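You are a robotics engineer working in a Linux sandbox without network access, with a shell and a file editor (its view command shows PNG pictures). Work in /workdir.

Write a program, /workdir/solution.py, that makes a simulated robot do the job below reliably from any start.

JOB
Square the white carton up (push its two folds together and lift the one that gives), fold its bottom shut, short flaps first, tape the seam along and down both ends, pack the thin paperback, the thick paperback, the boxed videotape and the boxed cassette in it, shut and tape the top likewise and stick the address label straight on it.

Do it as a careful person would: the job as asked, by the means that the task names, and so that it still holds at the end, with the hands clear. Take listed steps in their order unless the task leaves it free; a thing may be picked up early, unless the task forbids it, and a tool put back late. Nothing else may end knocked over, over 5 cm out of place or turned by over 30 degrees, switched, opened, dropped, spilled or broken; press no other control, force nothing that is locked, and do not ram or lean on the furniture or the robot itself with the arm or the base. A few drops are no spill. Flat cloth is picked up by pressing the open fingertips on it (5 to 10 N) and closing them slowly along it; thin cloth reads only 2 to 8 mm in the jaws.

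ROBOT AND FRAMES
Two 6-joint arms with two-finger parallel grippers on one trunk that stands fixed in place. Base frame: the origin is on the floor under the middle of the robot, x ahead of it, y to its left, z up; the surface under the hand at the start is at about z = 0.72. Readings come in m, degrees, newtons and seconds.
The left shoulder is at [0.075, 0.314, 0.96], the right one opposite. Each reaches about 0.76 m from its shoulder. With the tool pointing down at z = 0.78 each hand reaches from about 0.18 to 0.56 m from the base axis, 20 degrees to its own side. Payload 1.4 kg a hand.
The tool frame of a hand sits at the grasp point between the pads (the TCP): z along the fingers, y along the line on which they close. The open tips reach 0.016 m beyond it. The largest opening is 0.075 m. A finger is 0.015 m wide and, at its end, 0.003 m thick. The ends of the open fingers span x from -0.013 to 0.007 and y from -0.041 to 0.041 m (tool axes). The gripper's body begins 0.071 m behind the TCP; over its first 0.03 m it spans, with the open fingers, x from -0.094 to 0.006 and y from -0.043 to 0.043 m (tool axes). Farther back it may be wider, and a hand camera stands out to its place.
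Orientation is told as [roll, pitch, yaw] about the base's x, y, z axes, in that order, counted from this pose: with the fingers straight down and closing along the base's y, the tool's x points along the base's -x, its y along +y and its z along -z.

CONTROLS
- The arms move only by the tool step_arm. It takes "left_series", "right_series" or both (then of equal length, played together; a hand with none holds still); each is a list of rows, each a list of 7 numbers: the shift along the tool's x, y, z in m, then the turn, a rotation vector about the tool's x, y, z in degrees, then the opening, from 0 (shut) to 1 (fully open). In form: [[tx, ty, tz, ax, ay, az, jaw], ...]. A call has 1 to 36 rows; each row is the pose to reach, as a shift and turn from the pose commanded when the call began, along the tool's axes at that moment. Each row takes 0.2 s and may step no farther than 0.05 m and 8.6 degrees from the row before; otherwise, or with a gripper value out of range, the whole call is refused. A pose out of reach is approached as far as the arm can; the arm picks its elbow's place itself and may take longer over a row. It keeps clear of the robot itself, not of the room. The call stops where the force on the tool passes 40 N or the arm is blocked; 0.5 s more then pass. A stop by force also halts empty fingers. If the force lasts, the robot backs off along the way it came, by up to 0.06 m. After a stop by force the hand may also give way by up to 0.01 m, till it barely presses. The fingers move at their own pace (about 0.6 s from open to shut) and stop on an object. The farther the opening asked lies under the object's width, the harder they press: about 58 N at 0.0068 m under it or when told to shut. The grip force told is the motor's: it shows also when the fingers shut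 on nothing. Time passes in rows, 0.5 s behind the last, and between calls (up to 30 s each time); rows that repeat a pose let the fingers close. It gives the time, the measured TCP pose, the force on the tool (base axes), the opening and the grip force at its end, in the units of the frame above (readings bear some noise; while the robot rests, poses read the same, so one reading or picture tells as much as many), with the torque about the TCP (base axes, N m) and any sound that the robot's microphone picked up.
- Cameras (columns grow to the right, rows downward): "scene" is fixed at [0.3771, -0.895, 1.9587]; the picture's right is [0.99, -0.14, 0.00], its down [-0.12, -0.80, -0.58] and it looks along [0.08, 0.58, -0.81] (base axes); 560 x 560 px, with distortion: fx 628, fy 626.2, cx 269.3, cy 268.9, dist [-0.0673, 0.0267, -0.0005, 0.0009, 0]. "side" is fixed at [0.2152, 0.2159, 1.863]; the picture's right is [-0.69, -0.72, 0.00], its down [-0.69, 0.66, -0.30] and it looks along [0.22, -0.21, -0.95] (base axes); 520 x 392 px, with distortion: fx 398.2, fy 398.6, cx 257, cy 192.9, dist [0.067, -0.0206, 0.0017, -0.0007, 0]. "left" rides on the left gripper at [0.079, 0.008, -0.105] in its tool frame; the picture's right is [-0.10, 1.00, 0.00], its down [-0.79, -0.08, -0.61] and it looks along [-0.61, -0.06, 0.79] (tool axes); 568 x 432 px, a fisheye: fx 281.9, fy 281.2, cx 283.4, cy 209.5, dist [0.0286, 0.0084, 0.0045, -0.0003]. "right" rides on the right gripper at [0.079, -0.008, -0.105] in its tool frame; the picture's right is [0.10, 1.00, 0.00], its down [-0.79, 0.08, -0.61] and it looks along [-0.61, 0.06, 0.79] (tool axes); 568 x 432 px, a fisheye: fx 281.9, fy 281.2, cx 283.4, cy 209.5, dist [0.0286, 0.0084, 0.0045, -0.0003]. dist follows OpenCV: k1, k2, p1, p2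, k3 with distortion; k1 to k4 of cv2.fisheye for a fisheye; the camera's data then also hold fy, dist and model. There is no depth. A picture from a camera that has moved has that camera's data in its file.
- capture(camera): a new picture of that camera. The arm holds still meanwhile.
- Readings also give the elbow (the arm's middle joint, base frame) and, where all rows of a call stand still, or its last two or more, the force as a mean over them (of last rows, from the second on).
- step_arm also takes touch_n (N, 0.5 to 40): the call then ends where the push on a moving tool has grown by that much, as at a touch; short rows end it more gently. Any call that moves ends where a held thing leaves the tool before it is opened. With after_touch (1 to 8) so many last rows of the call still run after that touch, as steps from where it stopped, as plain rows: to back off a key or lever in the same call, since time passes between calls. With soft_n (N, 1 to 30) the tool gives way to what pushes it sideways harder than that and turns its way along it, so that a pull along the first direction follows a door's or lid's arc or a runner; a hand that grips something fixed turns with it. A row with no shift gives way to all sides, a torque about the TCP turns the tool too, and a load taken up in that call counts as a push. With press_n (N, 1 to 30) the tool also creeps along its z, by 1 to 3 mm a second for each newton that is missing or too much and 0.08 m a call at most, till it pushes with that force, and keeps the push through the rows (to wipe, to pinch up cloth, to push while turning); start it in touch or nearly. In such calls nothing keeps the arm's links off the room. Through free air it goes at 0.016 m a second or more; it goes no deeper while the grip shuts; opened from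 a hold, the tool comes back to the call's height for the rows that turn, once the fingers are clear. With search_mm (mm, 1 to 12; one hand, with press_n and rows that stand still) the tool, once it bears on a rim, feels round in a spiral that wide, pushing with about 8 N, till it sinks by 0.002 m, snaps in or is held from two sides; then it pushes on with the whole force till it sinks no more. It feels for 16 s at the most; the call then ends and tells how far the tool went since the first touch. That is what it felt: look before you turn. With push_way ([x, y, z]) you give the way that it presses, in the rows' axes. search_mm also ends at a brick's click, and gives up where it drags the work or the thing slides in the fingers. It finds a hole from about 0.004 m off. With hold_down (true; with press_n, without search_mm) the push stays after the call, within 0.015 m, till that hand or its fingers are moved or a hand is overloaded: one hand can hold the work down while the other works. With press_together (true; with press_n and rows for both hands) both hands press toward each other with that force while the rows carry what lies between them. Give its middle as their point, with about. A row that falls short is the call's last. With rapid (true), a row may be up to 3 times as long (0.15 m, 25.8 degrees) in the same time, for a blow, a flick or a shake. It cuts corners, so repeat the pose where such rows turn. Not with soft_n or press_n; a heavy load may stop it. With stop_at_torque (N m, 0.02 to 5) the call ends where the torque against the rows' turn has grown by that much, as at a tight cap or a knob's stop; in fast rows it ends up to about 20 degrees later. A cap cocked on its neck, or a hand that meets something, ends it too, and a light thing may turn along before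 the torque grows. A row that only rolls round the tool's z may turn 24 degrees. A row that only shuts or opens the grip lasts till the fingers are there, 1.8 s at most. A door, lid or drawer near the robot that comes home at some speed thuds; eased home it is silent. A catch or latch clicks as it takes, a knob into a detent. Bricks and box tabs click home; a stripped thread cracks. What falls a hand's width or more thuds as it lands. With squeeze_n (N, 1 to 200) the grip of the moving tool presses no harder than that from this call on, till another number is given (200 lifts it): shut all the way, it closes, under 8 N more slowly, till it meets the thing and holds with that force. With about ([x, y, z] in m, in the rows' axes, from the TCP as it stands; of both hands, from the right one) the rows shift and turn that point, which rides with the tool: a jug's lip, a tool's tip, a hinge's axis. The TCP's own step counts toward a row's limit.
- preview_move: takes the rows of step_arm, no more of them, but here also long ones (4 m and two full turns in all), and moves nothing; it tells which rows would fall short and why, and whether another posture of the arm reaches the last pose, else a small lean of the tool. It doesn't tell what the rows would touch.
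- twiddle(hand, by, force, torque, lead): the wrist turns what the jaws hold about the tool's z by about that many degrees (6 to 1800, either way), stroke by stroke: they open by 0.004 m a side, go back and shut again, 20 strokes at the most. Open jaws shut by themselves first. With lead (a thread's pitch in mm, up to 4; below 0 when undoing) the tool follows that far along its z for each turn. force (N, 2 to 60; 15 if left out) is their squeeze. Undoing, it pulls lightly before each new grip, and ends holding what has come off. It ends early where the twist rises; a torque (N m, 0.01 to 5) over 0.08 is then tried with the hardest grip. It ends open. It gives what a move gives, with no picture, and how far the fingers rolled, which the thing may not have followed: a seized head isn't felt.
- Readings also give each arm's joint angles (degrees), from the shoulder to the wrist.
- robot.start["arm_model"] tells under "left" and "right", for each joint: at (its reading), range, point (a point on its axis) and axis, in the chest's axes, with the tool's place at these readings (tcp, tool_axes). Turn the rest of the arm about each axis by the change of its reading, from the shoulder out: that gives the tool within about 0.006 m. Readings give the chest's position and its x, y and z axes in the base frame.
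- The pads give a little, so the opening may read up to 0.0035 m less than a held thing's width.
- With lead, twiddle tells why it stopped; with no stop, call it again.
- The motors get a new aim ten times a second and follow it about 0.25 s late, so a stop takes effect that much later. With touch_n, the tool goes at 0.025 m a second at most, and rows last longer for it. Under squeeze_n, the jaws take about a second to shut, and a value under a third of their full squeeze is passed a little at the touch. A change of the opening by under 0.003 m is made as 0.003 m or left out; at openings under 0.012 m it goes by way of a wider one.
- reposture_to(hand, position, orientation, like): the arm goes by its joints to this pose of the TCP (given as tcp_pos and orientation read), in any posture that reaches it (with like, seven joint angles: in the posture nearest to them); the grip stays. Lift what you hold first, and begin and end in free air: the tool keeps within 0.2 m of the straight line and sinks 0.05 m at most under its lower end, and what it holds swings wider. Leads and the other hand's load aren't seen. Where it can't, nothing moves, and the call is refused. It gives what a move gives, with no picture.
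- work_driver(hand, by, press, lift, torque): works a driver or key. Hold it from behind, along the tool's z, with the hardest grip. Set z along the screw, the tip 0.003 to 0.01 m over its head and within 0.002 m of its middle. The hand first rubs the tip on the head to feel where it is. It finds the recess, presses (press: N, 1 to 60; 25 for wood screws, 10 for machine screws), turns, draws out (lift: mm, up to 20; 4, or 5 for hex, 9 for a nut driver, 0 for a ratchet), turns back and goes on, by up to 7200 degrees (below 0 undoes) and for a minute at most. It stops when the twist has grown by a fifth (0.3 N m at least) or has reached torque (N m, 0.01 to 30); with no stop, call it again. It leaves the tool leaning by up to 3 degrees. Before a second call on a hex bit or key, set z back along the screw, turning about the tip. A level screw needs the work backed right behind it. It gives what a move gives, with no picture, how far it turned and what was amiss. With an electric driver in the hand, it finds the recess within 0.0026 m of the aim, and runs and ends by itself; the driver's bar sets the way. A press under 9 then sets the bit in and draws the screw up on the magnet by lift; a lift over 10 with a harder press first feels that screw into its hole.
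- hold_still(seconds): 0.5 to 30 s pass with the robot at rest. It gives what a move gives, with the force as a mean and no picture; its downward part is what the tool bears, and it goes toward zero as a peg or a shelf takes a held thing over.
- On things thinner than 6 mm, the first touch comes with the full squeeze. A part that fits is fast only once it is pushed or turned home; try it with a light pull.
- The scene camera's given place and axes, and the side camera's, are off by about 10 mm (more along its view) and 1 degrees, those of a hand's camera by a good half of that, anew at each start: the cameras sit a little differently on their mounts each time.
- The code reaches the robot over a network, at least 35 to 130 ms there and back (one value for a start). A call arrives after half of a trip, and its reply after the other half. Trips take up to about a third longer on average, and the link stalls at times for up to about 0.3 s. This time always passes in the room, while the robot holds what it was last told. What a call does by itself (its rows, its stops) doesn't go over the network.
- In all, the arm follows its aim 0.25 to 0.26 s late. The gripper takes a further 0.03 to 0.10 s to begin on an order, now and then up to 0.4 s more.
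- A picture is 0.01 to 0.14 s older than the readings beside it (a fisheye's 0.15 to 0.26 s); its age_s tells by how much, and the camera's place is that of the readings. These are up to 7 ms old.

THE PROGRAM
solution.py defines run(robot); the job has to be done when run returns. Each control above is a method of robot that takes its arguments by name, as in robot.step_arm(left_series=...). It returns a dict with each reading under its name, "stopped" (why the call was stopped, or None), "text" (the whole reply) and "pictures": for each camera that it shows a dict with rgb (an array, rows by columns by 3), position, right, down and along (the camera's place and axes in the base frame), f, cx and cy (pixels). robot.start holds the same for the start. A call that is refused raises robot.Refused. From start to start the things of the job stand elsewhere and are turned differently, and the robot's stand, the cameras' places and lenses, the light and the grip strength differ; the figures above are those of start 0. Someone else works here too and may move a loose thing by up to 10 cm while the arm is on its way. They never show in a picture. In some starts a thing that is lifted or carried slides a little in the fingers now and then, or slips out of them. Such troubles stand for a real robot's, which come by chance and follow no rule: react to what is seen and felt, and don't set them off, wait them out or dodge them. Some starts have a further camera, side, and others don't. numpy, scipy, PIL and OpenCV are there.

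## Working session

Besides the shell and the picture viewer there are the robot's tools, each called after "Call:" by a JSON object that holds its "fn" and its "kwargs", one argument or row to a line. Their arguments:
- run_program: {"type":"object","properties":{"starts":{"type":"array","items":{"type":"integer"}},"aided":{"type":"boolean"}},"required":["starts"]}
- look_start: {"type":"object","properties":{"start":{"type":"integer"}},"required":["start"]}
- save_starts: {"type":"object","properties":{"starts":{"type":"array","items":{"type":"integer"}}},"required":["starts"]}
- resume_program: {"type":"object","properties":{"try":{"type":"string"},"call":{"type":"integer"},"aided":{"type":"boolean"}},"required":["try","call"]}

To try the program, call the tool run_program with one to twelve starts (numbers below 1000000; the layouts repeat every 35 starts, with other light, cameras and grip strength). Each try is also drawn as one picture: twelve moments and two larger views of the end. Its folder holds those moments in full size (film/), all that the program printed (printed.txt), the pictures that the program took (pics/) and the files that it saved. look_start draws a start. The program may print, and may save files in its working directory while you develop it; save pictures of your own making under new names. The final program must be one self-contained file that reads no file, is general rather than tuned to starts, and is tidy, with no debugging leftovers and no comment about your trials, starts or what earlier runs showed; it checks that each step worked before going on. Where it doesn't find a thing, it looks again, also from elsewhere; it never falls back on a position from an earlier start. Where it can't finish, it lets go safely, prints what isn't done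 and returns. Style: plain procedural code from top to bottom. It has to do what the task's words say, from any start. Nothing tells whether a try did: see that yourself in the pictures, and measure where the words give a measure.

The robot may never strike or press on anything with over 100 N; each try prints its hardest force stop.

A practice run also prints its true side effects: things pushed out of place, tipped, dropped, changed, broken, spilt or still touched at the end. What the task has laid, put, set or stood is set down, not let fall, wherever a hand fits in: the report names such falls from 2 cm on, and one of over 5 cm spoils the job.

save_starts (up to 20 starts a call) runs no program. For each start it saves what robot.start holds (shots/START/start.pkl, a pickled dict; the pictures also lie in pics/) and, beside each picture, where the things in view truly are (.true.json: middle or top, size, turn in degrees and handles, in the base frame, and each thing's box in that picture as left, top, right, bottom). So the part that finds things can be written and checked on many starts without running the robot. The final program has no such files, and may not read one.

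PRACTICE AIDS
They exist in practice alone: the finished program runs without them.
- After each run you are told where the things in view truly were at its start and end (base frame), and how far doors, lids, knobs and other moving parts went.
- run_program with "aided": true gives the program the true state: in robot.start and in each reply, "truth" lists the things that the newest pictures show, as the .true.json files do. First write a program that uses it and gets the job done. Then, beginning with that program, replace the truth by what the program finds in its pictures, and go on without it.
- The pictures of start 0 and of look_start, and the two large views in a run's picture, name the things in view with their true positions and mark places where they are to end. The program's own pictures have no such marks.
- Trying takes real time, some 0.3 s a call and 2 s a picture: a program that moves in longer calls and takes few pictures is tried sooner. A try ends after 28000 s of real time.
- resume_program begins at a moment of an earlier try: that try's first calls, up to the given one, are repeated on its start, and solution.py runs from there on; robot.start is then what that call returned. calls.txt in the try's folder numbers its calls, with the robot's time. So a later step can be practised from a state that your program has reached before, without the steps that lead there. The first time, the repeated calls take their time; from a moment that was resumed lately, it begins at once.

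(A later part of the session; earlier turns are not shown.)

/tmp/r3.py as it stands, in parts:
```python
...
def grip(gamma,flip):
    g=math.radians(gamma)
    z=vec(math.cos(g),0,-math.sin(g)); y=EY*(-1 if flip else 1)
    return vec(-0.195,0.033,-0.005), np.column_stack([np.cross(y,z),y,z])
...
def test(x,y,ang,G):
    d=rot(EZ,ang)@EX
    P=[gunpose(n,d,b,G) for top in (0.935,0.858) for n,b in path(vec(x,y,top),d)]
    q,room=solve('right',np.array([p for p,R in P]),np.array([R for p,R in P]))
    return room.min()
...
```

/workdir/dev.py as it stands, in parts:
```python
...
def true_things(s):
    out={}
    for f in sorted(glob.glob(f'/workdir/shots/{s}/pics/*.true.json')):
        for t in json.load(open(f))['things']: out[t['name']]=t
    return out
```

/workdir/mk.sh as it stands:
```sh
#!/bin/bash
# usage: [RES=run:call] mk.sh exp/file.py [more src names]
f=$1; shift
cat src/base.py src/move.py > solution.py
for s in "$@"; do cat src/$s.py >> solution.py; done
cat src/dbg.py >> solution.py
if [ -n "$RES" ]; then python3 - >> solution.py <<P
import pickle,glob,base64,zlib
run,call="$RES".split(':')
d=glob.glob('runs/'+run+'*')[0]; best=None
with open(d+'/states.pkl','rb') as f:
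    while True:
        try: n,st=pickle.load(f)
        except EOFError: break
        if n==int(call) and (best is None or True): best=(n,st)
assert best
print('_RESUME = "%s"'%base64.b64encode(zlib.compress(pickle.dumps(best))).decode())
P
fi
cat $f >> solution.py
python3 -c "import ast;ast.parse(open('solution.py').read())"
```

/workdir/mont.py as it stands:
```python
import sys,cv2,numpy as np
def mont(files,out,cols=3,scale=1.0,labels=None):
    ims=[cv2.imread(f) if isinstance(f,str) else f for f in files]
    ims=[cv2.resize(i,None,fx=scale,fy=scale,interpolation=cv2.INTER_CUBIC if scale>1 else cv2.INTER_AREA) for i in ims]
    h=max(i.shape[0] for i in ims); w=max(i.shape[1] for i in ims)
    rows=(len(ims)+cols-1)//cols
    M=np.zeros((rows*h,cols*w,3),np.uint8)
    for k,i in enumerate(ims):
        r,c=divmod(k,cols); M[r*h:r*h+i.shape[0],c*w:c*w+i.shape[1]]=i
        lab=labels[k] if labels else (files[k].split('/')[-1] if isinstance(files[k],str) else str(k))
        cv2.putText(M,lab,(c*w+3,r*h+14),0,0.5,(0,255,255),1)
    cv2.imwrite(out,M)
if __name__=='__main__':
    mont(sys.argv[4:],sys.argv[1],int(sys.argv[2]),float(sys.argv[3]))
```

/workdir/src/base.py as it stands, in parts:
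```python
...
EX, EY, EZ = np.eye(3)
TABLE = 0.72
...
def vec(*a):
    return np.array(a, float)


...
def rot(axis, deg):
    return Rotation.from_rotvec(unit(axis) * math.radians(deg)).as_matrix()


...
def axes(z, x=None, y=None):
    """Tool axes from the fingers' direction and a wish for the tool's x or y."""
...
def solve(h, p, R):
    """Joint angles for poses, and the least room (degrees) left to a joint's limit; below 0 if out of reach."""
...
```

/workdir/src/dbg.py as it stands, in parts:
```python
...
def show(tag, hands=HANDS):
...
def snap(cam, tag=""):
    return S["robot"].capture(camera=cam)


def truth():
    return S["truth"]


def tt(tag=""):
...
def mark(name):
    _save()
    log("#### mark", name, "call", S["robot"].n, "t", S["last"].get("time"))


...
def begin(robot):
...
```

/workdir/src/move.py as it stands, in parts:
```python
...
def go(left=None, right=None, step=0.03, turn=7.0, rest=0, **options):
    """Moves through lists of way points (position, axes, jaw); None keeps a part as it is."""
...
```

```bash
cd /workdir; cat src/move.py; cat src/cam.py; cat src/dbg.py; cat dev.py
```

```text
# ---------------------------------------------------------------- moving

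def note(r):
    S["last"] = r
    for h in HANDS:
        if h + "_tcp_pos" in r:
            S[h]["p"] = np.array(r[h + "_tcp_pos"])
            S[h]["R"] = from_rpy(r[h + "_orientation"])
            S[h]["q"] = np.array(r[h + "_joint angles"])[JOINTS]
            S[h]["width"] = r[h + "_width"]
            S[h]["force"] = np.array(r[h + "_wrist_force"])
    return r


def begin(robot):
    S["robot"] = robot
    load_arms(robot.start)
    note(robot.start)
    for h in HANDS:
        S[h]["aim"] = (S[h]["p"].copy(), S[h]["R"].copy())
        S[h]["jaw"] = min(1.0, S[h]["width"] / 0.075)


def blend(a, b, t):
    return a[0] + t * (b[0] - a[0]), a[1] @ Rotation.from_rotvec(t * Rotation.from_matrix(a[1].T @ b[1]).as_rotvec()).as_matrix()


def play(tracks, **options):
    """Runs rows of absolute (position, axes, jaw) for one or both hands."""
    n = len(next(iter(tracks.values())))
    for k in range(0, n, 36):
        series = {}
        for h, track in tracks.items():
            p0, R0 = S[h]["aim"]
            series[h + "_series"] = [[float(v) for v in np.r_[R0.T @ (p - p0), rotvec(R0.T @ R), jaw]]
                                     for p, R, jaw in track[k:k + 36]]
        r = note(S["robot"].step_arm(**series, **options))
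        for h, track in tracks.items():
            p, R, S[h]["jaw"] = track[k:k + 36][-1]
            S[h]["aim"] = (S[h]["p"].copy(), S[h]["R"].copy()) if r["stopped"] else (p, R)
        if r["stopped"]:
            break
    return r


def go(left=None, right=None, step=0.03, turn=7.0, rest=0, **options):
    """Moves through lists of way points (position, axes, jaw); None keeps a part as it is."""
    ways = {h: w if isinstance(w, list) else [w] for h, w in (("left", left), ("right", right)) if w is not None}
    now = {h: (*S[h]["aim"], S[h]["jaw"]) for h in ways}
    tracks = {h: [] for h in ways}
    for k in range(max(len(w) for w in ways.values())):
        to = {}
        for h, w in ways.items():
            given = (tuple(w[k]) + (None, None))[:3] if k < len(w) else (None, None, None)
            to[h] = tuple(old if new is None else new for old, new in zip(now[h], given))
        n = max(max(1, math.ceil(np.linalg.norm(to[h][0] - now[h][0]) / step - 1e-6),
                    math.ceil(np.linalg.norm(rotvec(now[h][1].T @ to[h][1])) / turn - 1e-6)) for h in ways)
        for h in ways:
            tracks[h] += [(*blend(now[h], to[h], (i + 1) / n), to[h][2]) for i in range(n)]
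        now = to
    for h in ways:
        tracks[h] += [now[h]] * rest
    return play(tracks, **options)


def tip(p, R, jaw=None):
    """The way point that puts the middle of the finger ends at p."""
    return (np.asarray(p) - R @ vec(-0.003, 0, 0.016), R, jaw)


STIFF = vec(250, 320, 300, 17, 14, 8)


def leaning(h, way, force, at=None):
    """The way point to command so that the hand stays at `way` while it pushes with `force` at the point `at`."""
    p, R = way[:2]
    q, _ = solve(h, p, R)
    _, _, points, dirs = forward(h, q)
    at = p + R @ vec(0, 0, 0.016) if at is None else at
    torque = np.cross(dirs, at - points) @ force
    p0, R0, _, _ = forward(h, q)
    p1, R1, _, _ = forward(h, q + np.degrees(torque / STIFF))
    return (p + p1 - p0, R1 @ R0.T @ R) + tuple(way[2:])


# ---------------------------------------------------------------- cameras

def camera(pic):
    """A picture with its lens and its place."""
    return dict(rgb=np.asarray(pic["rgb"]), at=np.array(pic["position"], float),
                R=np.column_stack([pic["right"], pic["down"], pic["along"]]).astype(float),
                f=vec(pic["f"], pic.get("fy", pic["f"])), c=vec(pic["cx"], pic["cy"]),
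                dist=np.array(pic.get("dist", [0] * 5), float), fisheye="fish" in str(pic.get("model", "")))


def project(cam, points):
    """Pixels of points in the base frame; far outside the picture for what the lens cannot see."""
    P = (np.asarray(points, float) - cam["at"]) @ cam["R"]
    side = np.maximum(np.hypot(P[..., 0], P[..., 1]), 1e-9)
    k = cam["dist"]
    if cam["fisheye"]:
        a = np.arctan2(side, P[..., 2])
        s = a * a
        xy = P[..., :2] * (a * (1 + s * (k[0] + s * (k[1] + s * (k[2] + s * k[3])))) / side)[..., None]
        seen = a < 1.15
    else:
        x, y = (P[..., i] / np.maximum(P[..., 2], 1e-6) for i in (0, 1))
        s = np.minimum(x * x + y * y, 4.0)
        g = 1 + s * (k[0] + s * (k[1] + s * k[4]))
        xy = np.stack([x * g + 2 * k[2] * x * y + k[3] * (s + 2 * x * x), y * g + k[2] * (s + 2 * y * y) + 2 * k[3] * x * y], -1)
        seen = side < 1.1 * P[..., 2]
    return np.where(seen[..., None], xy * cam["f"] + cam["c"], -1e4)


def rays(cam, pixels):
    """Directions in the base frame of the lines of sight through pixels."""
    K = np.array([[cam["f"][0], 0, cam["c"][0]], [0, cam["f"][1], cam["c"][1]], [0, 0, 1]])
    px = np.asarray(pixels, float).reshape(-1, 1, 2)
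    xy = (cv2.fisheye.undistortPoints(px, K, cam["dist"][:4]) if cam["fisheye"] else cv2.undistortPoints(px, K, cam["dist"]))[:, 0]
    d = np.c_[xy, np.ones(len(xy))] @ cam["R"].T
    return d / np.linalg.norm(d, axis=1, keepdims=True)


def on_plane(cam, pixels, z):
    d = rays(cam, pixels)
    return cam["at"] + d * ((z - cam["at"][2]) / d[:, 2])[:, None]


def sample(cam, points, image=None):
    """The picture's colours at a grid of points, and where they are in view."""
    image = cam["rgb"] if image is None else image
    px = project(cam, points).astype(np.float32)
    inside = (px[..., 0] > 0) & (px[..., 1] > 0) & (px[..., 0] < image.shape[1] - 1) & (px[..., 1] < image.shape[0] - 1)
    return cv2.remap(image, px[..., 0], px[..., 1], cv2.INTER_LINEAR), inside


def grid(origin, across, down, shape):
    """Points of a flat grid: origin + column * across + row * down."""
    rows, cols = np.mgrid[:shape[0], :shape[1]]
    return np.asarray(origin) + cols[..., None] * np.asarray(across) + rows[..., None] * np.asarray(down)


# ---------------------------------------------------------------- debugging
import pickle as _pickle, base64 as _b64, zlib as _zlib
np.set_printoptions(precision=4, suppress=True, linewidth=200)
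_shots = [0]
_RESUME = None


def log(*a):
    with open("log.txt", "a") as f:
        print(*a, file=f)


def show(tag, hands=HANDS):
    r = S["last"]
    out = f"[{tag}] t={r.get('time')} {(r.get('stopped') or '')[:70]}"
    for h in hands:
        m = S[h]
        out += f"\n   {h[0]} p={m['p']} err={np.round((m['p'] - m['aim'][0]) * 1000)} rerr={np.round(rotvec(m['R'] @ m['aim'][1].T))} F={m['force']} w={m['width']} q={np.round(m['q'])}"
    log(out)


def snap(cam, tag=""):
    return S["robot"].capture(camera=cam)


def truth():
    return S["truth"]


def tt(tag=""):
    out = f"   T {tag} t={S['last'].get('time')}:"
    parts = []
    for n, t in truth().items():
        if not t.get("fresh"):
            continue
        if n == "white carton":
            out += f" C{t['centre']} yaw {t['yaw']} tilt {t['tilt']};"
        elif "now" in t:
            w = n.split()
            parts.append(f"{w[3][0]}{w[2][0]}={t['now']:g}")
    log(out, " ".join(sorted(parts)))


class _Proxy:
    def __init__(self, robot, n):
        self._r, self.n, self.start, self.Refused = robot, n, robot.start, robot.Refused

    def __getattr__(self, name):
        f = getattr(self._r, name)

        def call(**kw):
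            _save()
            r = f(**kw)
            self.n += 1
            _seen(r)
            if name == "capture":
                _pickle.dump(dict(r=r, state={h: dict(S[h]) for h in HANDS}), open(f"cap_{self.n:04d}_{kw['camera']}.pkl", "wb"))
            elif r.get("stopped") and "as much as was asked" not in r["stopped"]:
                log("   !! call", self.n, name, r["stopped"][:150])
            if "sound" in r.get("text", "") or "heard" in r.get("text", ""):
                log("   ~~ call", self.n, [l for l in r["text"].split("\n") if "sound" in l or "heard" in l])
            return r
        return call


def _seen(r):
    for t in S.setdefault("truth", {}).values():
        t["fresh"] = False
    for t in r.get("truth") or []:
        S["truth"][t["name"]] = dict(t, fresh=True)


def _save():
    st = {k: v for k, v in S.items() if k != "robot"}
    st["last"] = {k: v for k, v in st["last"].items() if k != "pictures"}
    with open("states.pkl", "ab") as f:
        _pickle.dump((S["robot"].n, st), f)


def mark(name):
    _save()
    log("#### mark", name, "call", S["robot"].n, "t", S["last"].get("time"))


_begin = begin
def begin(robot):
    if _RESUME:
        n, st = _pickle.loads(_zlib.decompress(_b64.b64decode(_RESUME)))
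        S.update(st)
        for h in HANDS:
            S[h]["rest"] = forward(h, vec(0, 0, 90, 0, 90, 0))
        S["robot"] = _Proxy(robot, n)
        note(robot.start)
    else:
        _begin(_Proxy(robot, 0))
    _seen(robot.start)
    return S["robot"]
import pickle,glob,sys
exec(open('/workdir/src/base.py').read()); exec(open('/workdir/src/move.py').read())
np.set_printoptions(precision=4, suppress=True, linewidth=200)
def start(s): return pickle.load(open(f'/workdir/shots/{s}/start.pkl','rb'))
def calls(d):
    out=[]
    with open(d+'/calls.pkl','rb') as f:
        while True:
            try: out.append(pickle.load(f))
            except EOFError: return out
def lastrun(k=-1): return sorted(glob.glob('/workdir/runs/*'))[k]
load_arms(start(9))
exec(open('/workdir/src/cam.py').read())
from mont import mont
def caps(run=None,cam=''):
    run=glob.glob('/workdir/runs/'+run+'*')[0] if run else lastrun()
    out=[]
    for f in sorted(glob.glob(run+f'/cap_*{cam}.pkl')):
        d=pickle.load(open(f,'rb')); (n,p),=d['r']['pictures'].items()
        c=camera(p); c.update(name=n,state=d['state'],truth={t['name']:t for t in d['r'].get('truth') or []},file=f); out.append(c)
    return out
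def bgr(i): return np.ascontiguousarray(i[...,::-1])
import json
def true_things(s):
    out={}
    for f in sorted(glob.glob(f'/workdir/shots/{s}/pics/*.true.json')):
        for t in json.load(open(f))['things']: out[t['name']]=t
    return out
```

```bash
cd /workdir; cat exp/e5.py; cat /tmp/r5.py; cat /tmp/r3.py; cat /tmp/r4.py
```

```text
def end(p, R, jaw, side):
    """way point with the outer corner of one finger end at p"""
    return (np.asarray(p) - R @ vec(0.001, side * (jaw * 0.0375 + 0.0023), 0.016), R, jaw)


def corner(h, side):
    return S[h]["p"] + S[h]["R"] @ vec(0.001, side * (0.0023 + S[h]["width"] / 2), 0.016)


def sind(a): return math.sin(math.radians(a))
def cosd(a): return math.cos(math.radians(a))


def run(robot):
    robot = begin(robot)
    t = truth()["white carton"]
    c = vec(*t["centre"]); c[2] = TABLE
    yaw = rot(EZ, t["yaw"] + 90)
    v = yaw @ EY
    tl, zl, tr, zr = 20, 0.001, 22, 0.006
    RL, RR = (lambda a: yaw @ rot(EX, -a) @ DOWN), (lambda a: yaw @ rot(EX, a) @ DOWN)
    wr = zr / sind(tr) - 0.0046
    jr = wr / 0.075
    L = c + 0.114 * v + zl * EZ
    Rr = c - (0.268 + (wr + 0.0046) * cosd(tr)) * v
    go(left=[end(L + v * 0.012 + 0.03 * EZ, RL(tl), 0, 1), end(L + v * 0.012, RL(tl), 0, 1)], right=[end(Rr + 0.03 * EZ, RR(tr), jr, -1), leaning("right", end(Rr, RR(tr), jr, -1), -3 * EZ)], step=0.012, rest=2)
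    C = corner("right", 1)
    A = C + 0.368 * v; A[2] = TABLE + zl + 0.0046 * sind(tl)
    go(left=end(A, RL(tl), 0, -1), step=0.008, rest=1)
    def pose(th, push, lift=0.0, a=tl, b=tr):
        shift = 0.14 * (1 - cosd(min(th, 90)))
        pa = A - v * shift + EZ * lift
        pc = C - v * shift + v * 0.15 * (1 - cosd(th)) + EZ * (0.15 * (sind(th) - sind(2)) + lift)
        return pa, pc, unit(pa - pc) * push, a, b
    def both(*poses, **kw):
        return go(left=[leaning("left", end(pa, RL(a), 0, -1), -f) for pa, pc, f, a, b in poses], right=[leaning("right", end(pc, RR(b), jr, 1), f, pc) for pa, pc, f, a, b in poses], **kw)
    go(left=leaning("left", end(A, RL(tl), 0, -1), -v * 10), right=leaning("right", end(C, RR(tr), jr, 1), v * 7 - 3 * EZ, C), step=0.02, turn=5)
    def st(tag):
        tt(tag); log("    gap", round(np.linalg.norm(corner("left", -1) - corner("right", 1)), 3), corner("left", -1), corner("right", 1), S["left"]["force"], S["right"]["force"])
    st("bite")
    both(pose(2, 14, 0.011), pose(2, 20, 0.011), pose(2, 24, 0.011), pose(2, 28, 0.011), pose(2, 28, 0.011), pose(8, 26, 0.005), pose(15, 20, 0.002), pose(25, 14, 0.002), pose(40, 10, 0.002, 24), step=0.02, turn=5)
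    st("40"); mark("open40"); snap("scene")
    both(*[pose(th, 8, 0.002, a) for th, a in ((50, 26), (60, 28), (70, 30), (80, 32), (92, 34))], step=0.02, turn=5)
    st("92"); snap("scene")
    pa, pc, f, a, b = pose(92, 0)
    go(left=end(pa, RL(34), 0, -1), right=leaning("right", end(pc, RR(tr), jr, 1), 4 * v - 10 * EZ, pc), step=0.01)
    st("press")
    go(left=[end(pa + 0.03 * v + 0.02 * EZ, RL(30), 0, -1), end(pa + 0.07 * v + 0.2 * EZ, RL(20), 0, -1)])
    st("alone"); snap("scene")
    for ths in ((100, 110, 120), (130, 140, 150), (160, 170, 176)):
        go(right=[leaning("right", end(pose(th, 0)[1], RR(tr - (th - 90) * 0.2), jr, 1), 4 * v * sind(th) - 10 * EZ, pose(th, 0)[1]) for th in ths], step=0.02)
        st(ths[-1]); snap("scene")
    robot.hold_still(seconds=1.0)
    st("held")
    go(right=[end(pose(th, 0)[1], RR(10), jr, 1) for th in range(170, 65, -10)], step=0.02)
    st("back")
    go(right=(S["right"]["aim"][0] + vec(0, -0.03, 0.05), None))
    st("free"); snap("scene"); mark("square")
    note(robot.hold_still(seconds=10))
    st("later")
exec(open('/workdir/dev.py').read())
def standpath(c0,yaw0,c1,az,a,side,flip):
    # carton frame: u (bottom->top), v, w (front->back); origin in the tube's middle
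    R0=rot(EZ,yaw0); p0=vec(c0[0],c0[1],TABLE+0.0785)
    n=rot(EZ,az-90)@EX
    R1=np.column_stack([-EZ,np.cross(n,-EZ),n]); p1=vec(c1[0],c1[1],TABLE+0.138)
    g=vec(-0.105,side,0.0768); G=axes(rot(EZ,a)@EX,y=EZ*flip)
    A=(p0+R0@g,R0@G); B=(p1+R1@g,R1@G)
    out=[]
    for t in np.linspace(0,1,9):
        p,R=blend(A,B,t); Rc=R@G.T
        low=min((Rc@(vec(0.138,y,z)-g))[2] for y in (-.113,.113) for z in (-.08,.08))
        p=p.copy(); p[2]=max(p[2],TABLE-low+(0.02 if 0<t<1 else 0))
        out.append((p,R))
    return out
for h,aa in (('left',(-50,-40,-30,-20)),('right',(20,40))):
  for a in aa:
    for flip in (1,-1):
        r=[]
        for c0 in ((0.42,-0.04),(0.5,-0.04),(0.46,0.05)):
          for az in (120,135):
            P=standpath(c0,0,(0.44,0),az,a,0.0,flip)
            q,room=solve(h,np.array([p for p,R in P]),np.array([R for p,R in P])); r.append('%d/%d/%d'%(room[0],room.min(),room[-1]))
        print(h,a,flip,r)
exec(open('/workdir/dev.py').read())
def grip(gamma,flip):
    g=math.radians(gamma)
    z=vec(math.cos(g),0,-math.sin(g)); y=EY*(-1 if flip else 1)
    return vec(-0.195,0.033,-0.005), np.column_stack([np.cross(y,z),y,z])
def gunpose(nose,d,beta,G):
    b=math.radians(beta)
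    X=-EZ*math.cos(b)-d*math.sin(b); Y=-d*math.cos(b)+EZ*math.sin(b)
    Rg=np.column_stack([X,Y,np.cross(X,Y)])
    return nose+Rg@G[0],Rg@G[1]
def path(c,d,b1=5,b2=45):
    return [(c+s*d+dz*EZ,b) for s,dz,b in ((-0.135,-0.06,b1),(-0.122,0.012,b1),(-0.05,0.012,25),(0.05,0.012,30),(0.122,0.012,b2),(0.125,-0.055,b2),(0.14,-0.06,15))]
def test(x,y,ang,G):
    d=rot(EZ,ang)@EX
    P=[gunpose(n,d,b,G) for top in (0.935,0.858) for n,b in path(vec(x,y,top),d)]
    q,room=solve('right',np.array([p for p,R in P]),np.array([R for p,R in P]))
    return room.min()
if __name__=='__main__':
  for flip,gamma in ((1,90),(1,70),(1,55),(0,70)):
    G=grip(gamma,flip); print('flip',flip,'gamma',gamma, 'cols az',list(range(90,211,15)))
    for x,y in ((0.36,-0.1),(0.36,0),(0.36,0.1),(0.42,-0.1),(0.42,0),(0.42,0.1),(0.48,-0.1),(0.48,0),(0.48,0.1)):
        print('  ',x,y,' '.join('%4d'%test(x,y,a,G) for a in range(90,211,15)))
exec(open('/tmp/r3.py').read().split("if __name__")[0])
for hx,hy in ((0.33,-0.33),(0.42,-0.33),(0.5,-0.33),(0.33,-0.2),(0.42,-0.2),(0.33,-0.45)):
  print('handle',hx,hy)
  for gamma in (60,75,90,105):
    G=grip(gamma,1); out=[]
    for yaw in (-100,-90,-80,-70,-60,-50,30,40,50,60,70,80,90,100):
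        Rg=rot(EZ,yaw); q,room=solve('right',vec(hx,hy,0.755),Rg@G[1]); out.append('%4d'%max(room,-99))
    print('   g',gamma,' '.join(out))
```

View /workdir/start0/pics/000_scene.png

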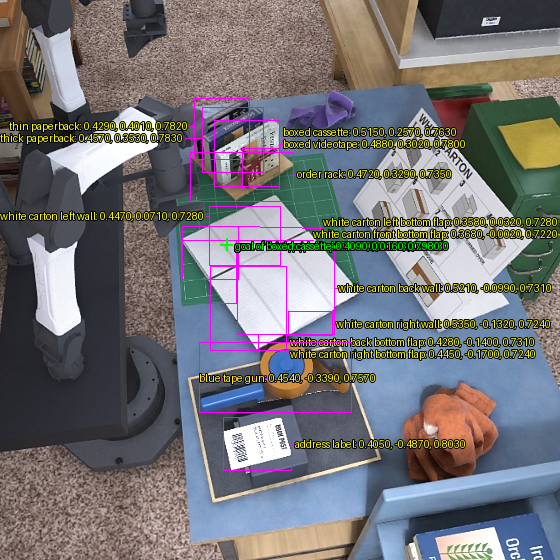

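```bash
cd /workdir; python3 -c "
exec(open('dev.py').read())
for n,t in true_things(9).items(): print(n, {k:v for k,v in t.items() if k not in('name','box')})
"; ls runs/029_start9 runs/029_start9/film; ls shots/9/pics
```

```text
white carton {'centre': [0.495, 0.045, 0.722], 'size': [0.22, 0.126, 0.004], 'yaw': -90.0, 'tilt': 0, 'foot_top_z': [0.72, 0.723]}
thin paperback {'centre': [0.639, 0.417, 0.782], 'size': [0.108, 0.176, 0.02], 'yaw': -132.0, 'tilt': 90, 'foot_top_z': [0.728, 0.836]}
white carton inside {'top': [0.437, 0.045, 0.798], 'size': [0.208, 0.138], 'yaw': -90.0}
thick paperback {'centre': [0.601, 0.375, 0.783], 'size': [0.11, 0.178, 0.03], 'yaw': -132.0, 'tilt': 90, 'foot_top_z': [0.728, 0.838]}
boxed videotape {'centre': [0.561, 0.331, 0.78], 'size': [0.105, 0.19, 0.027], 'yaw': -132.0, 'tilt': 90, 'foot_top_z': [0.728, 0.833]}
boxed cassette {'centre': [0.525, 0.292, 0.763], 'size': [0.07, 0.109, 0.017], 'yaw': -132.0, 'tilt': 90, 'foot_top_z': [0.728, 0.798]}
address label {'centre': [0.445, -0.448, 0.803], 'size': [0.076, 0.114, 0.0], 'yaw': -90.0, 'tilt': 0, 'foot_top_z': [0.802, 0.804]}
white carton back bottom flap {'centre': [0.393, -0.105, 0.731], 'handles': [[0.363, -0.141, 0.731]], 'moves': 'turns', 'axis': [0.0, -1.0, 0.0], 'pivot': [0.431, -0.105, 0.731], 'now': 0.0, 'shut_open': [90.0, 0.0]}
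white carton front bottom flap {'centre': [0.393, 0.045, 0.722], 'handles': [[0.363, 0.081, 0.722]], 'moves': 'turns', 'axis': [0.0, 1.0, 0.0], 'pivot': [0.431, 0.045, 0.722], 'now': 0.0, 'shut_open': [90.0, 0.0]}
white carton left bottom flap {'centre': [0.397, 0.08, 0.728], 'handles': [[0.367, 0.056, 0.729]], 'moves': 'turns', 'axis': [0.0, -1.0, 0.03], 'pivot': [0.435, 0.08, 0.728], 'now': 0.0, 'shut_open': [90.0, 0.0]}
white carton back wall {'centre': [0.494, -0.105, 0.731], 'moves': 'turns', 'axis': [-1.0, 0.0, 0.0], 'pivot': [0.494, -0.215, 0.729], 'now': 178.0, 'shut_open': [90.0, 0.0]}
white carton left wall {'centre': [0.495, 0.08, 0.728], 'moves': 'turns', 'axis': [-1.0, 0.0, 0.0], 'pivot': [0.495, 0.005, 0.729], 'now': 2.0, 'shut_open': [90.0, 0.0]}
white carton back top flap {'centre': [0.596, -0.105, 0.731], 'handles': [[0.626, -0.105, 0.731]], 'moves': 'turns', 'axis': [0.0, 1.0, 0.0], 'pivot': [0.558, -0.105, 0.731], 'now': 0.0, 'shut_open': [90.0, 0.0]}
white carton front top flap {'centre': [0.596, 0.045, 0.722], 'handles': [[0.626, 0.045, 0.722]], 'moves': 'turns', 'axis': [0.0, -1.0, 0.0], 'pivot': [0.558, 0.045, 0.722], 'now': 0.0, 'shut_open': [90.0, 0.0]}
white carton left top flap {'centre': [0.592, 0.08, 0.728], 'handles': [[0.622, 0.08, 0.728]], 'moves': 'turns', 'axis': [0.0, 1.0, -0.03], 'pivot': [0.554, 0.08, 0.728], 'now': 0.0, 'shut_open': [90.0, 0.0]}
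blue tape gun {'centre': [0.508, -0.306, 0.757], 'size': [0.307, 0.125, 0.058], 'yaw': 2.0, 'tilt': 0, 'foot_top_z': [0.728, 0.786], 'handles': [[0.416, -0.327, 0.757]]}
runs/029_start9:
calls.txt
cap_0026_scene.pkl
cap_0028_scene.pkl
cap_0030_scene.pkl
cap_0032_scene.pkl
film
film.png
log.txt
pics
printed.txt
solution.py
states.pkl

runs/029_start9/film:
00_0s.png
01_6s.png
02_19s.png
03_25s.png
04_32s.png
05_36s.png
06_56s.png
07_56s.png
08_71s.png
09_71s.png
10_87s.png
11_87s.png
000_left.json
000_left.png
000_left.true.json
000_right.json
000_right.png
000_right.true.json
000_scene.json
000_scene.png
000_scene.true.json
000_side.json
000_side.png
000_side.true.json
```

```bash
cd /workdir; cat > /tmp/r6.py <<'E'
exec(open('/tmp/r3.py').read().split("if __name__")[0])
for flip,gamma in ((0,35),(0,45),(0,55),(0,65),(0,80)):
    G=grip(gamma,flip); res=[]
    for x in (0.34,0.38,0.42,0.46,0.5):
        for y in (-0.15,-0.1,-0.05,0,0.05,0.1):
            for a in range(0,360,10):
                res.append((round(test(x,y,a,G)),x,y,a))
    res.sort(reverse=True); print(flip,gamma,res[:8])
for flip,gamma in ((1,90),(1,75),(1,60)):
    G=grip(gamma,flip); print('flip',flip,'gamma',gamma, 'cols az',list(range(80,161,10)))
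    for x,y in ((0.38,-0.05),(0.38,0.03),(0.44,-0.05),(0.44,0.03),(0.5,-0.05),(0.5,0.03)):
        print('  ',x,y,' '.join('%4d'%test(x,y,a,G) for a in range(80,161,10)))
E
python3 /tmp/r6.py
```

```text
0 35 [(-30, 0.34, -0.15, 180), (-35, 0.34, -0.15, 170), (-43, 0.34, -0.15, 160), (-44, 0.34, 0, 180), (-45, 0.46, -0.15, 150), (-45, 0.42, -0.15, 160), (-46, 0.38, 0, 170), (-47, 0.42, -0.1, 160)]
0 45 [(-31, 0.42, -0.15, 160), (-32, 0.34, 0, 180), (-33, 0.46, -0.15, 150), (-34, 0.42, -0.1, 160), (-34, 0.38, -0.05, 170), (-34, 0.38, -0.1, 170), (-34, 0.34, 0.05, 180), (-35, 0.38, -0.15, 170)]
0 55 [(-18, 0.38, -0.15, 170), (-22, 0.42, -0.15, 160), (-23, 0.42, -0.1, 170), (-23, 0.38, -0.05, 180), (-23, 0.38, -0.1, 170), (-23, 0.34, -0.05, 180), (-24, 0.34, -0.1, 180), (-25, 0.42, -0.05, 170)]
0 65 [(-6, 0.38, -0.1, 180), (-6, 0.34, -0.05, 190), (-7, 0.42, -0.15, 170), (-14, 0.34, 0, 190), (-16, 0.38, -0.05, 180), (-16, 0.34, -0.1, 190), (-19, 0.42, -0.1, 170), (-22, 0.46, -0.15, 160)]
0 80 [(-8, 0.42, -0.1, 180), (-8, 0.38, -0.05, 190), (-14, 0.38, -0.15, 180), (-17, 0.46, -0.15, 170), (-17, 0.38, -0.1, 180), (-17, 0.34, -0.05, 190), (-18, 0.42, -0.15, 170), (-18, 0.34, -0.1, 190)]
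flip 1 gamma 90 cols az [80, 90, 100, 110, 120, 130, 140, 150, 160]
   0.38 -0.05  -21    8   11   15   22   20   14   10    4
   0.38 0.03  -80  -50  -13   22   27   28   23   17   12
   0.44 -0.05  -39    7   22   27   27   21   15   11    6
   0.44 0.03  -99  -65  -30   20   29   31   24   18   13
   0.5 -0.05  -62  -27   23   30   30   23   17   12   10
   0.5 0.03 -122  -84  -45    7   34   33   25   19   15
flip 1 gamma 75 cols az [80, 90, 100, 110, 120, 130, 140, 150, 160]
   0.38 -0.05 -135  -72  -25   19   25   31   33   26   14
   0.38 0.03 -222 -147  -87  -40   15   30   38   40   31
   0.44 -0.05 -127  -72  -28   25   32   39   38   27   15
   0.44 0.03 -212 -142  -88  -43   12   37   46   34   16
   0.5 -0.05 -135  -83  -39   16   39   44   31   11  -30
   0.5 0.03 -214 -150  -99  -53    2   36   25    2  -37
flip 1 gamma 60 cols az [80, 90, 100, 110, 120, 130, 140, 150, 160]
   0.38 -0.05 -205 -157 -107  -57    1   26   31   31   15
   0.38 0.03 -287 -237 -180 -122  -69  -22   31   25    7
   0.44 -0.05 -219 -162 -106  -54    6   32   23    3  -34
   0.44 0.03 -303 -242 -178 -118  -65  -12   15  -20  -42
   0.5 -0.05 -236 -172 -112  -60    0   11  -24  -47  -73
   0.5 0.03 -321 -252 -184 -123  -69  -22  -33  -56  -81
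```

```bash
cd /workdir; cat > /tmp/r7.py <<'E'
exec(open('/workdir/dev.py').read())
def standpath(c0,yaw0,c1,az,a,side,flip,bend):
    out=[]
    for t in np.linspace(0,1,9):
        Rc=rot(EZ,yaw0+(az-90-yaw0)*t)@rot(EY,90*t)
        c=vec(*c0,0)*(1-t)+vec(*c1,0)*t
        low=min((Rc@vec(0.138,y,z))[2] for y in (-.113,.113) for z in (-.0785,.0785))
        c[2]=TABLE-low
        F=Rc@rot(EY,bend*(1-t))
        p=c+Rc@vec(-0.063,side,0.0768)+F@vec(-0.045,0,0)
        out.append((p,F@axes(rot(EZ,a)@EX,y=EZ*flip)))
    return out
for h,aa,sd in (('left',(-40,-25,-10,0),0.03),('right',(0,20,40),-0.03)):
  for a in aa:
    for flip in (1,-1):
      for bend in (20,35):
        r=[]
        for c0 in ((0.42,-0.04),(0.48,-0.04),(0.46,0.05)):
          for az in (100,130):
            P=standpath(c0,0,(0.44,0),az,a,sd,flip,bend)
            q,room=solve(h,np.array([p for p,R in P]),np.array([R for p,R in P])); r.append('%d/%d/%d'%(room[0],room.min(),room[-1]))
        print(h,a,flip,bend,r)
E
python3 /tmp/r7.py
```

```text
left -40 1 20 ['17/17/21', '17/17/54', '20/20/21', '20/20/54', '7/7/21', '7/7/54']
left -40 1 35 ['25/21/21', '25/25/54', '33/21/21', '33/33/54', '15/15/21', '15/15/54']
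left -40 -1 20 ['4/-3/-3', '4/-38/-38', '12/-3/-3', '12/-38/-38', '2/-3/-3', '2/-38/-38']
left -40 -1 35 ['4/-3/-3', '4/-38/-38', '8/-3/-3', '8/-38/-38', '15/-3/-3', '15/-38/-38']
left -25 1 20 ['28/-24/-24', '28/28/29', '33/-24/-24', '33/27/29', '13/-24/-24', '13/13/29']
left -25 1 35 ['36/-24/-24', '36/27/29', '42/-24/-24', '42/25/29', '23/-24/-24', '23/23/29']
left -25 -1 20 ['8/-4/-3', '8/-36/-36', '12/-3/-3', '12/-36/-36', '6/-3/-3', '6/-36/-36']
left -25 -1 35 ['0/-5/-3', '0/-36/-36', '4/-3/-3', '4/-36/-36', '11/-3/-3', '11/-36/-36']
left -10 1 20 ['30/-54/-54', '30/-25/-25', '38/-54/-54', '38/-28/-25', '23/-54/-54', '23/-25/-25']
left -10 1 35 ['43/-54/-54', '43/-26/-25', '49/-54/-54', '49/-30/-25', '33/-54/-54', '33/-25/-25']
left -10 -1 20 ['-1/-10/-5', '-1/-37/-37', '6/-8/-5', '6/-37/-37', '8/-5/-5', '8/-37/-37']
left -10 -1 35 ['-11/-12/-5', '-11/-37/-37', '-3/-8/-5', '-3/-37/-37', '4/-5/-5', '4/-37/-37']
left 0 1 20 ['23/-74/-74', '23/-52/-52', '28/-74/-74', '28/-55/-52', '31/-74/-74', '31/-52/-52']
left 0 1 35 ['37/-74/-74', '37/-53/-52', '41/-74/-74', '41/-57/-52', '42/-74/-74', '42/-52/-52']
left 0 -1 20 ['-14/-32/-32', '-14/-39/-38', '-1/-32/-32', '-1/-38/-38', '4/-32/-32', '4/-38/-38']
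left 0 -1 35 ['-22/-32/-32', '-22/-38/-38', '-11/-32/-32', '-11/-38/-38', '-3/-32/-32', '-3/-38/-38']
right 0 1 20 ['-4/-58/-58', '-4/-90/-90', '6/-58/-58', '6/-90/-90', '-6/-58/-58', '-6/-90/-90']
right 0 1 35 ['-12/-58/-58', '-12/-90/-90', '-2/-58/-58', '-2/-90/-90', '-15/-58/-58', '-15/-90/-90']
right 0 -1 20 ['25/-83/-83', '25/-85/-85', '33/-83/-83', '33/-85/-85', '26/-83/-83', '26/-85/-85']
right 0 -1 35 ['39/-83/-83', '39/-85/-85', '45/-83/-83', '45/-85/-85', '39/-83/-83', '39/-85/-85']
right 20 1 20 ['1/-35/-35', '1/-96/-96', '11/-35/-35', '11/-96/-96', '9/-35/-35', '9/-96/-96']
right 20 1 35 ['4/-35/-35', '4/-96/-96', '9/-35/-35', '9/-96/-96', '0/-35/-35', '0/-96/-96']
right 20 -1 20 ['14/-59/-59', '14/-92/-92', '21/-59/-59', '21/-92/-92', '38/-59/-59', '38/-92/-92']
right 20 -1 35 ['24/-59/-59', '24/-92/-92', '30/-59/-59', '30/-92/-92', '46/-59/-59', '46/-92/-92']
right 40 1 20 ['-6/-6/-4', '-6/-104/-104', '6/-4/-4', '6/-104/-104', '11/-4/-4', '11/-104/-104']
right 40 1 35 ['7/-4/-4', '7/-104/-104', '15/-4/-4', '15/-104/-104', '6/-4/-4', '6/-104/-104']
right 40 -1 20 ['3/-37/-37', '3/-101/-101', '11/-37/-37', '11/-101/-101', '20/-37/-37', '20/-101/-101']
right 40 -1 35 ['11/-37/-37', '11/-101/-101', '20/-37/-37', '20/-101/-101', '32/-37/-37', '32/-101/-101']
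```

```bash
cd /workdir; cat > exp/e7.py <<'E'


def run(robot):
    robot = begin(robot)
    snap("scene")
    t = truth()["white carton"]
    c0, yaw0 = vec(*t["centre"][:2], 0), t["yaw"] + 90
    c1, az, a, side, bend = vec(0.44, -0.01, 0), 125, -40, 0.03, 28
    def at(s, lift=0.0, b=None):
        Rc = rot(EZ, yaw0 + (az - 90 - yaw0) * s) @ rot(EY, 90 * s)
        c = c0 * (1 - s) + c1 * s
        c[2] = TABLE + lift - min((Rc @ vec(0.138, y, z))[2] for y in (-.113, .113) for z in (-.0785, .0785))
        F = Rc @ rot(EY, bend * (1 - s) if b is None else b)
        return c + Rc @ vec(-0.063, side, 0.0768) + F @ vec(-0.045, 0, 0), F @ axes(rot(EZ, a) @ EX, y=EZ)
    p, R = at(0)
    down = R[:, 1] * -0.018
    go(left=[(p + down - 0.09 * R[:, 2], R, 1), (p + down - 0.06 * R[:, 2], R, 1)])
    show("before"); snap("left"); snap("scene")
    go(left=(p + down, R, 1), step=0.015, rest=1)
    show("in"); snap("left"); snap("scene"); tt("in")
    go(left=[(p + down * 0.6, R, 0.6), (p + down * 0.3, R, 0.3), (p + 0.004 * EZ, R, 0.1), (None, None, 0)], rest=2)
    show("grip"); snap("scene"); tt("grip"); mark("grip")
    go(left=[at(s, 0.004) for s in (0.125, 0.25, 0.375, 0.5)], step=0.02)
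    show("half"); snap("scene"); tt("half")
    go(left=[at(s, 0.004) for s in (0.625, 0.75, 0.875, 1)], step=0.02, rest=1)
    show("up"); snap("scene"); tt("up")
    go(left=at(1), rest=1)
    go(left=[(None, None, 0.2), (None, None, 0.4)], rest=1)
    p, R = at(1)
    go(left=[(p - 0.07 * R[:, 2], R, 0.4), (p - 0.07 * R[:, 2] + vec(-0.03, 0.08, 0.0), R, 0.4)])
    show("free"); snap("scene"); snap("side"); tt("free"); mark("stand")
E
RES=029:26 ./mk.sh exp/e7.py; cat lg.sh last.sh mont.py
```

```text
#!/bin/bash
cat $(ls -d runs/* | tail -1)/log.txt
#!/bin/bash
# montage of the last run's pictures of a camera: last.sh cam cols scale [x0 y0 x1 y1]
python3 - "$@" <<'P'
import sys,glob,cv2
from mont import mont
import os
d=os.environ.get('RUN') or sorted(glob.glob('runs/*'))[-1]
cam,cols,sc=sys.argv[1],int(sys.argv[2]),float(sys.argv[3])
f=sorted(glob.glob(d+f'/pics/*_{cam}.png'))[1:]
sel=os.environ.get('SEL')
if sel: f=eval('f['+sel+']') if ':' in sel else [f[int(i)] for i in sel.split(',')]
ims=[cv2.imread(x) for x in f]
if len(sys.argv)>4:
    x0,y0,x1,y1=map(int,sys.argv[4:8]); ims=[i[y0:y1,x0:x1] for i in ims]
mont(ims,'v/a.png',cols,sc,[x.split('/')[-1][:-4] for x in f]); print(d,len(f))
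P
import sys,cv2,numpy as np
def mont(files,out,cols=3,scale=1.0,labels=None):
    ims=[cv2.imread(f) if isinstance(f,str) else f for f in files]
    ims=[cv2.resize(i,None,fx=scale,fy=scale,interpolation=cv2.INTER_CUBIC if scale>1 else cv2.INTER_AREA) for i in ims]
    h=max(i.shape[0] for i in ims); w=max(i.shape[1] for i in ims)
    rows=(len(ims)+cols-1)//cols
    M=np.zeros((rows*h,cols*w,3),np.uint8)
    for k,i in enumerate(ims):
        r,c=divmod(k,cols); M[r*h:r*h+i.shape[0],c*w:c*w+i.shape[1]]=i
        lab=labels[k] if labels else (files[k].split('/')[-1] if isinstance(files[k],str) else str(k))
        cv2.putText(M,lab,(c*w+3,r*h+14),0,0.5,(0,255,255),1)
    cv2.imwrite(out,M)
if __name__=='__main__':
    mont(sys.argv[4:],sys.argv[1],int(sys.argv[2]),float(sys.argv[3]))
```

Call:
{"fn": "resume_program", "kwargs": {
  "try": "029_start9",
  "call": 26,
  "aided": true
}}

```text
start 9: the program ran to its end; ended at 58 s after 18 calls; force stops 0; side effects: none; picture: runs/030_start9/film.png
truly, at the start (base frame, m): white carton middle [0.495, 0.045, 0.722], turned -90.0 degrees; thin paperback middle [0.639, 0.417, 0.782], turned -132.0 degrees; white carton inside top [0.437, 0.045, 0.798], turned -90.0 degrees; thick paperback middle [0.601, 0.375, 0.783], turned -132.0 degrees; boxed videotape middle [0.561, 0.331, 0.78], turned -132.0 degrees; boxed cassette middle [0.525, 0.292, 0.763], turned -132.0 degrees; address label middle [0.445, -0.448, 0.803], turned -90.0 degrees; white carton back bottom flap middle [0.393, -0.105, 0.731], turned to 0.0 degrees (shut 90.0, open 0.0); white carton front bottom flap middle [0.393, 0.045, 0.722], turned to 0.0 degrees (shut 90.0, open 0.0); white carton left bottom flap middle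 [0.397, 0.08, 0.728], turned to 0.0 degrees (shut 90.0, open 0.0); white carton back wall middle [0.494, -0.105, 0.731], turned to 178.0 degrees (shut 90.0, open 0.0); white carton left wall middle [0.495, 0.08, 0.728], turned to 2.0 degrees (shut 90.0, open 0.0); white carton back top flap middle [0.596, -0.105, 0.731], turned to 0.0 degrees (shut 90.0, open 0.0); white carton front top flap middle [0.596, 0.045, 0.722], turned to 0.0 degrees (shut 90.0, open 0.0); white carton left top flap middle [0.592, 0.08, 0.728], turned to 0.0 degrees (shut 90.0, open 0.0); blue tape gun middle [0.508, -0.306, 0.757], turned 2.0 degrees
truly, at the end (base frame, m): white carton middle [0.386, -0.049, 0.859], turned -54.0 degrees; thin paperback middle [0.639, 0.417, 0.782], turned -132.0 degrees; white carton inside top [0.448, -0.004, 0.916], turned -54.0 degrees; thick paperback middle [0.601, 0.375, 0.783], turned -132.0 degrees; boxed videotape middle [0.561, 0.331, 0.78], turned -132.0 degrees; boxed cassette middle [0.525, 0.292, 0.763], turned -132.0 degrees; address label middle [0.445, -0.448, 0.803], turned -90.0 degrees; white carton left bottom flap middle [0.384, 0.083, 0.956], turned to -0.0 degrees (shut 90.0, open 0.0); white carton back bottom flap middle [0.517, 0.036, 0.96], turned to -3.6 degrees (shut 90.0, open 0.0); white carton left wall middle [0.384, 0.083, 0.859], turned to 86.6 degrees (shut 90.0, open 0.0); white carton front bottom flap middle [0.386, -0.049, 0.96], turned to 0.2 degrees (shut 90.0, open 0.0); white carton back wall middle [0.515, 0.035, 0.859], turned to 93.4 degrees (shut 90.0, open 0.0); white carton right bottom flap middle [0.516, -0.097, 0.956], turned to 0.0 degrees (shut 90.0, open 0.0); white carton left top flap middle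 [0.384, 0.083, 0.762], turned to 0.0 degrees (shut 90.0, open 0.0); white carton right wall middle [0.517, -0.097, 0.859], turned to 86.6 degrees (shut 90.0, open 0.0); white carton back top flap middle [0.515, 0.035, 0.758], turned to 0.0 degrees (shut 90.0, open 0.0)
truly, parts that move: white carton back bottom flap turns from 90 (shut) to 0 (open) degrees: 0 at the start, -14 to 0.9 on the way, -3.6 at the end; white carton front bottom flap turns from 90 (shut) to 0 (open) degrees: 0 at the start, 0 to 0.2 on the way, 0.2 at the end; white carton left bottom flap turns from 90 (shut) to 0 (open) degrees: 0 at the start, 0 to 0 on the way, -0 at the end; white carton back wall turns from 90 (shut) to 0 (open) degrees: 178 at the start, 72.1 to 178 on the way, 93.4 at the end; white carton left wall turns from 90 (shut) to 0 (open) degrees: 2 at the start, 2 to 107.9 on the way, 86.6 at the end; white carton back top flap turns from 90 (shut) to 0 (open) degrees: 0 at the start, 0 to 0 on the way, 0 at the end; white carton front top flap turns from 90 (shut) to 0 (open) degrees: 0 at the start, 0 to 0.1 on the way, 0.1 at the end; white carton left top flap turns from 90 (shut) to 0 (open) degrees: 0 at the start, 0 to 0 on the way, 0 at the end
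```

```bash
cd /workdir; ./lg.sh; ./last.sh scene 3 0.9 80 100 460 440
```

```text
[before] t=44.7 
   l p=[0.2701 0.0308 0.8938] err=[-1.  5. -8.] rerr=[1. 1. 1.] F=[-2.1  1.   0.6] w=0.0749 q=[ 70.   1. 164. -50. 116. -60.]
   r p=[ 0.3006 -0.2471  0.999 ] err=[ 1.  3. -1.] rerr=[-0.  1. -0.] F=[4.2 0.7 0.8] w=0.0109 q=[10.  5. 96. 81. 90. 11.]
[in] t=46.4 
   l p=[ 0.3111 -0.0118  0.8764] err=[-1.  1. -4.] rerr=[-0.  1.  1.] F=[-1.5  1.8  3.2] w=0.0749 q=[ 65.  17. 153. -58. 110. -62.]
   r p=[ 0.3005 -0.2472  0.999 ] err=[ 1.  3. -1.] rerr=[-0.  1. -0.] F=[3.4 0.5 0.5] w=0.0109 q=[10.  5. 96. 81. 90. 11.]
   T in t=46.4: C[0.423, -0.043, 0.722] yaw -90.0 tilt 0; bb=0 bf=0.2 bl=-0 br=0 tb=0 tf=0.1 tl=-0 wb=89.6 wl=90.4 wr=90.4
   !! call 34 step_arm stopped in row 3 (left hand): the held thing left the tool; the commanded pose is now the measured one
[grip] t=48.5 stopped in row 3 (left hand): the held thing left the tool; the comman
   l p=[ 0.3225 -0.0155  0.9053] err=[0. 0. 0.] rerr=[0. 0. 0.] F=[-0.2 -1.2  0.1] w=0.0079 q=[ 63.  12. 152. -53. 108. -65.]
   r p=[ 0.3005 -0.2469  0.9989] err=[ 1.  3. -1.] rerr=[-0.  1. -0.] F=[1.3 1.1 0.1] w=0.0109 q=[10.  5. 96. 81. 90. 11.]
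   T grip t=48.5: C[0.42, -0.041, 0.727] yaw -90.0 tilt 5; bb=-14 bf=0.2 bl=-0 br=0 tb=0 tl=-0 tr=0 wb=90.8 wl=89.2 wr=89.2
#### mark grip call 35 t 48.5
[half] t=51.1 
   l p=[ 0.4131 -0.0022  1.0196] err=[ 3. -0.  5.] rerr=[-1. -2.  0.] F=[-2.5  2.2 -1.6] w=0.0026 q=[ 46.   6. 103.  20.  94. -40.]
   r p=[ 0.3005 -0.2469  0.9989] err=[ 1.  3. -1.] rerr=[-0.  1. -0.] F=[ 0.4  0.  -0.1] w=0.0109 q=[10.  5. 96. 81. 90. 11.]
   T half t=51.1: C[0.372, -0.041, 0.827] yaw -72.0 tilt 50; bb=-7.2 bf=0.2 bl=-0 br=0 tb=0 tl=-0 wb=91.7 wl=88.3 wr=88.3
[up] t=53.6 
   l p=[0.4968 0.0588 0.9773] err=[11.  0.  7.] rerr=[-1. -3.  0.] F=[0.8 0.6 2.5] w=0.0026 q=[ 25.  24.  82.  35.  72. -24.]
   r p=[ 0.3005 -0.2469  0.9988] err=[ 1.  3. -1.] rerr=[-0.  1. -0.] F=[-0.2  0.   0.1] w=0.0109 q=[10.  5. 96. 81. 90. 11.]
   T up t=53.6: C[0.389, -0.049, 0.86] yaw -54.0 tilt 89; bb=0.6 bf=0.2 bl=-0 br=0 tb=0 tl=0 wb=91.5 wl=88.5 wr=88.5
[free] t=58.2 
   l p=[0.4345 0.1764 1.0171] err=[ 5.  1. -3.] rerr=[0. 0. 1.] F=[ 4.1 -1.4  0.4] w=0.0297 q=[ 11.   6.  95.  48.  64. -35.]
   r p=[ 0.3005 -0.2469  0.9988] err=[ 1.  3. -1.] rerr=[-0.  1. -0.] F=[-0.2  0.1 -0.2] w=0.0109 q=[10.  5. 96. 81. 90. 11.]
   T free t=58.2: C[0.386, -0.049, 0.859] yaw -54.0 tilt 90; bb=-3.6 bf=0.2 bl=-0 br=0 tb=0 tl=0 wb=93.4 wl=86.6 wr=86.6
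#### mark stand call 44 t 58.2
runs/030_start9 7
```

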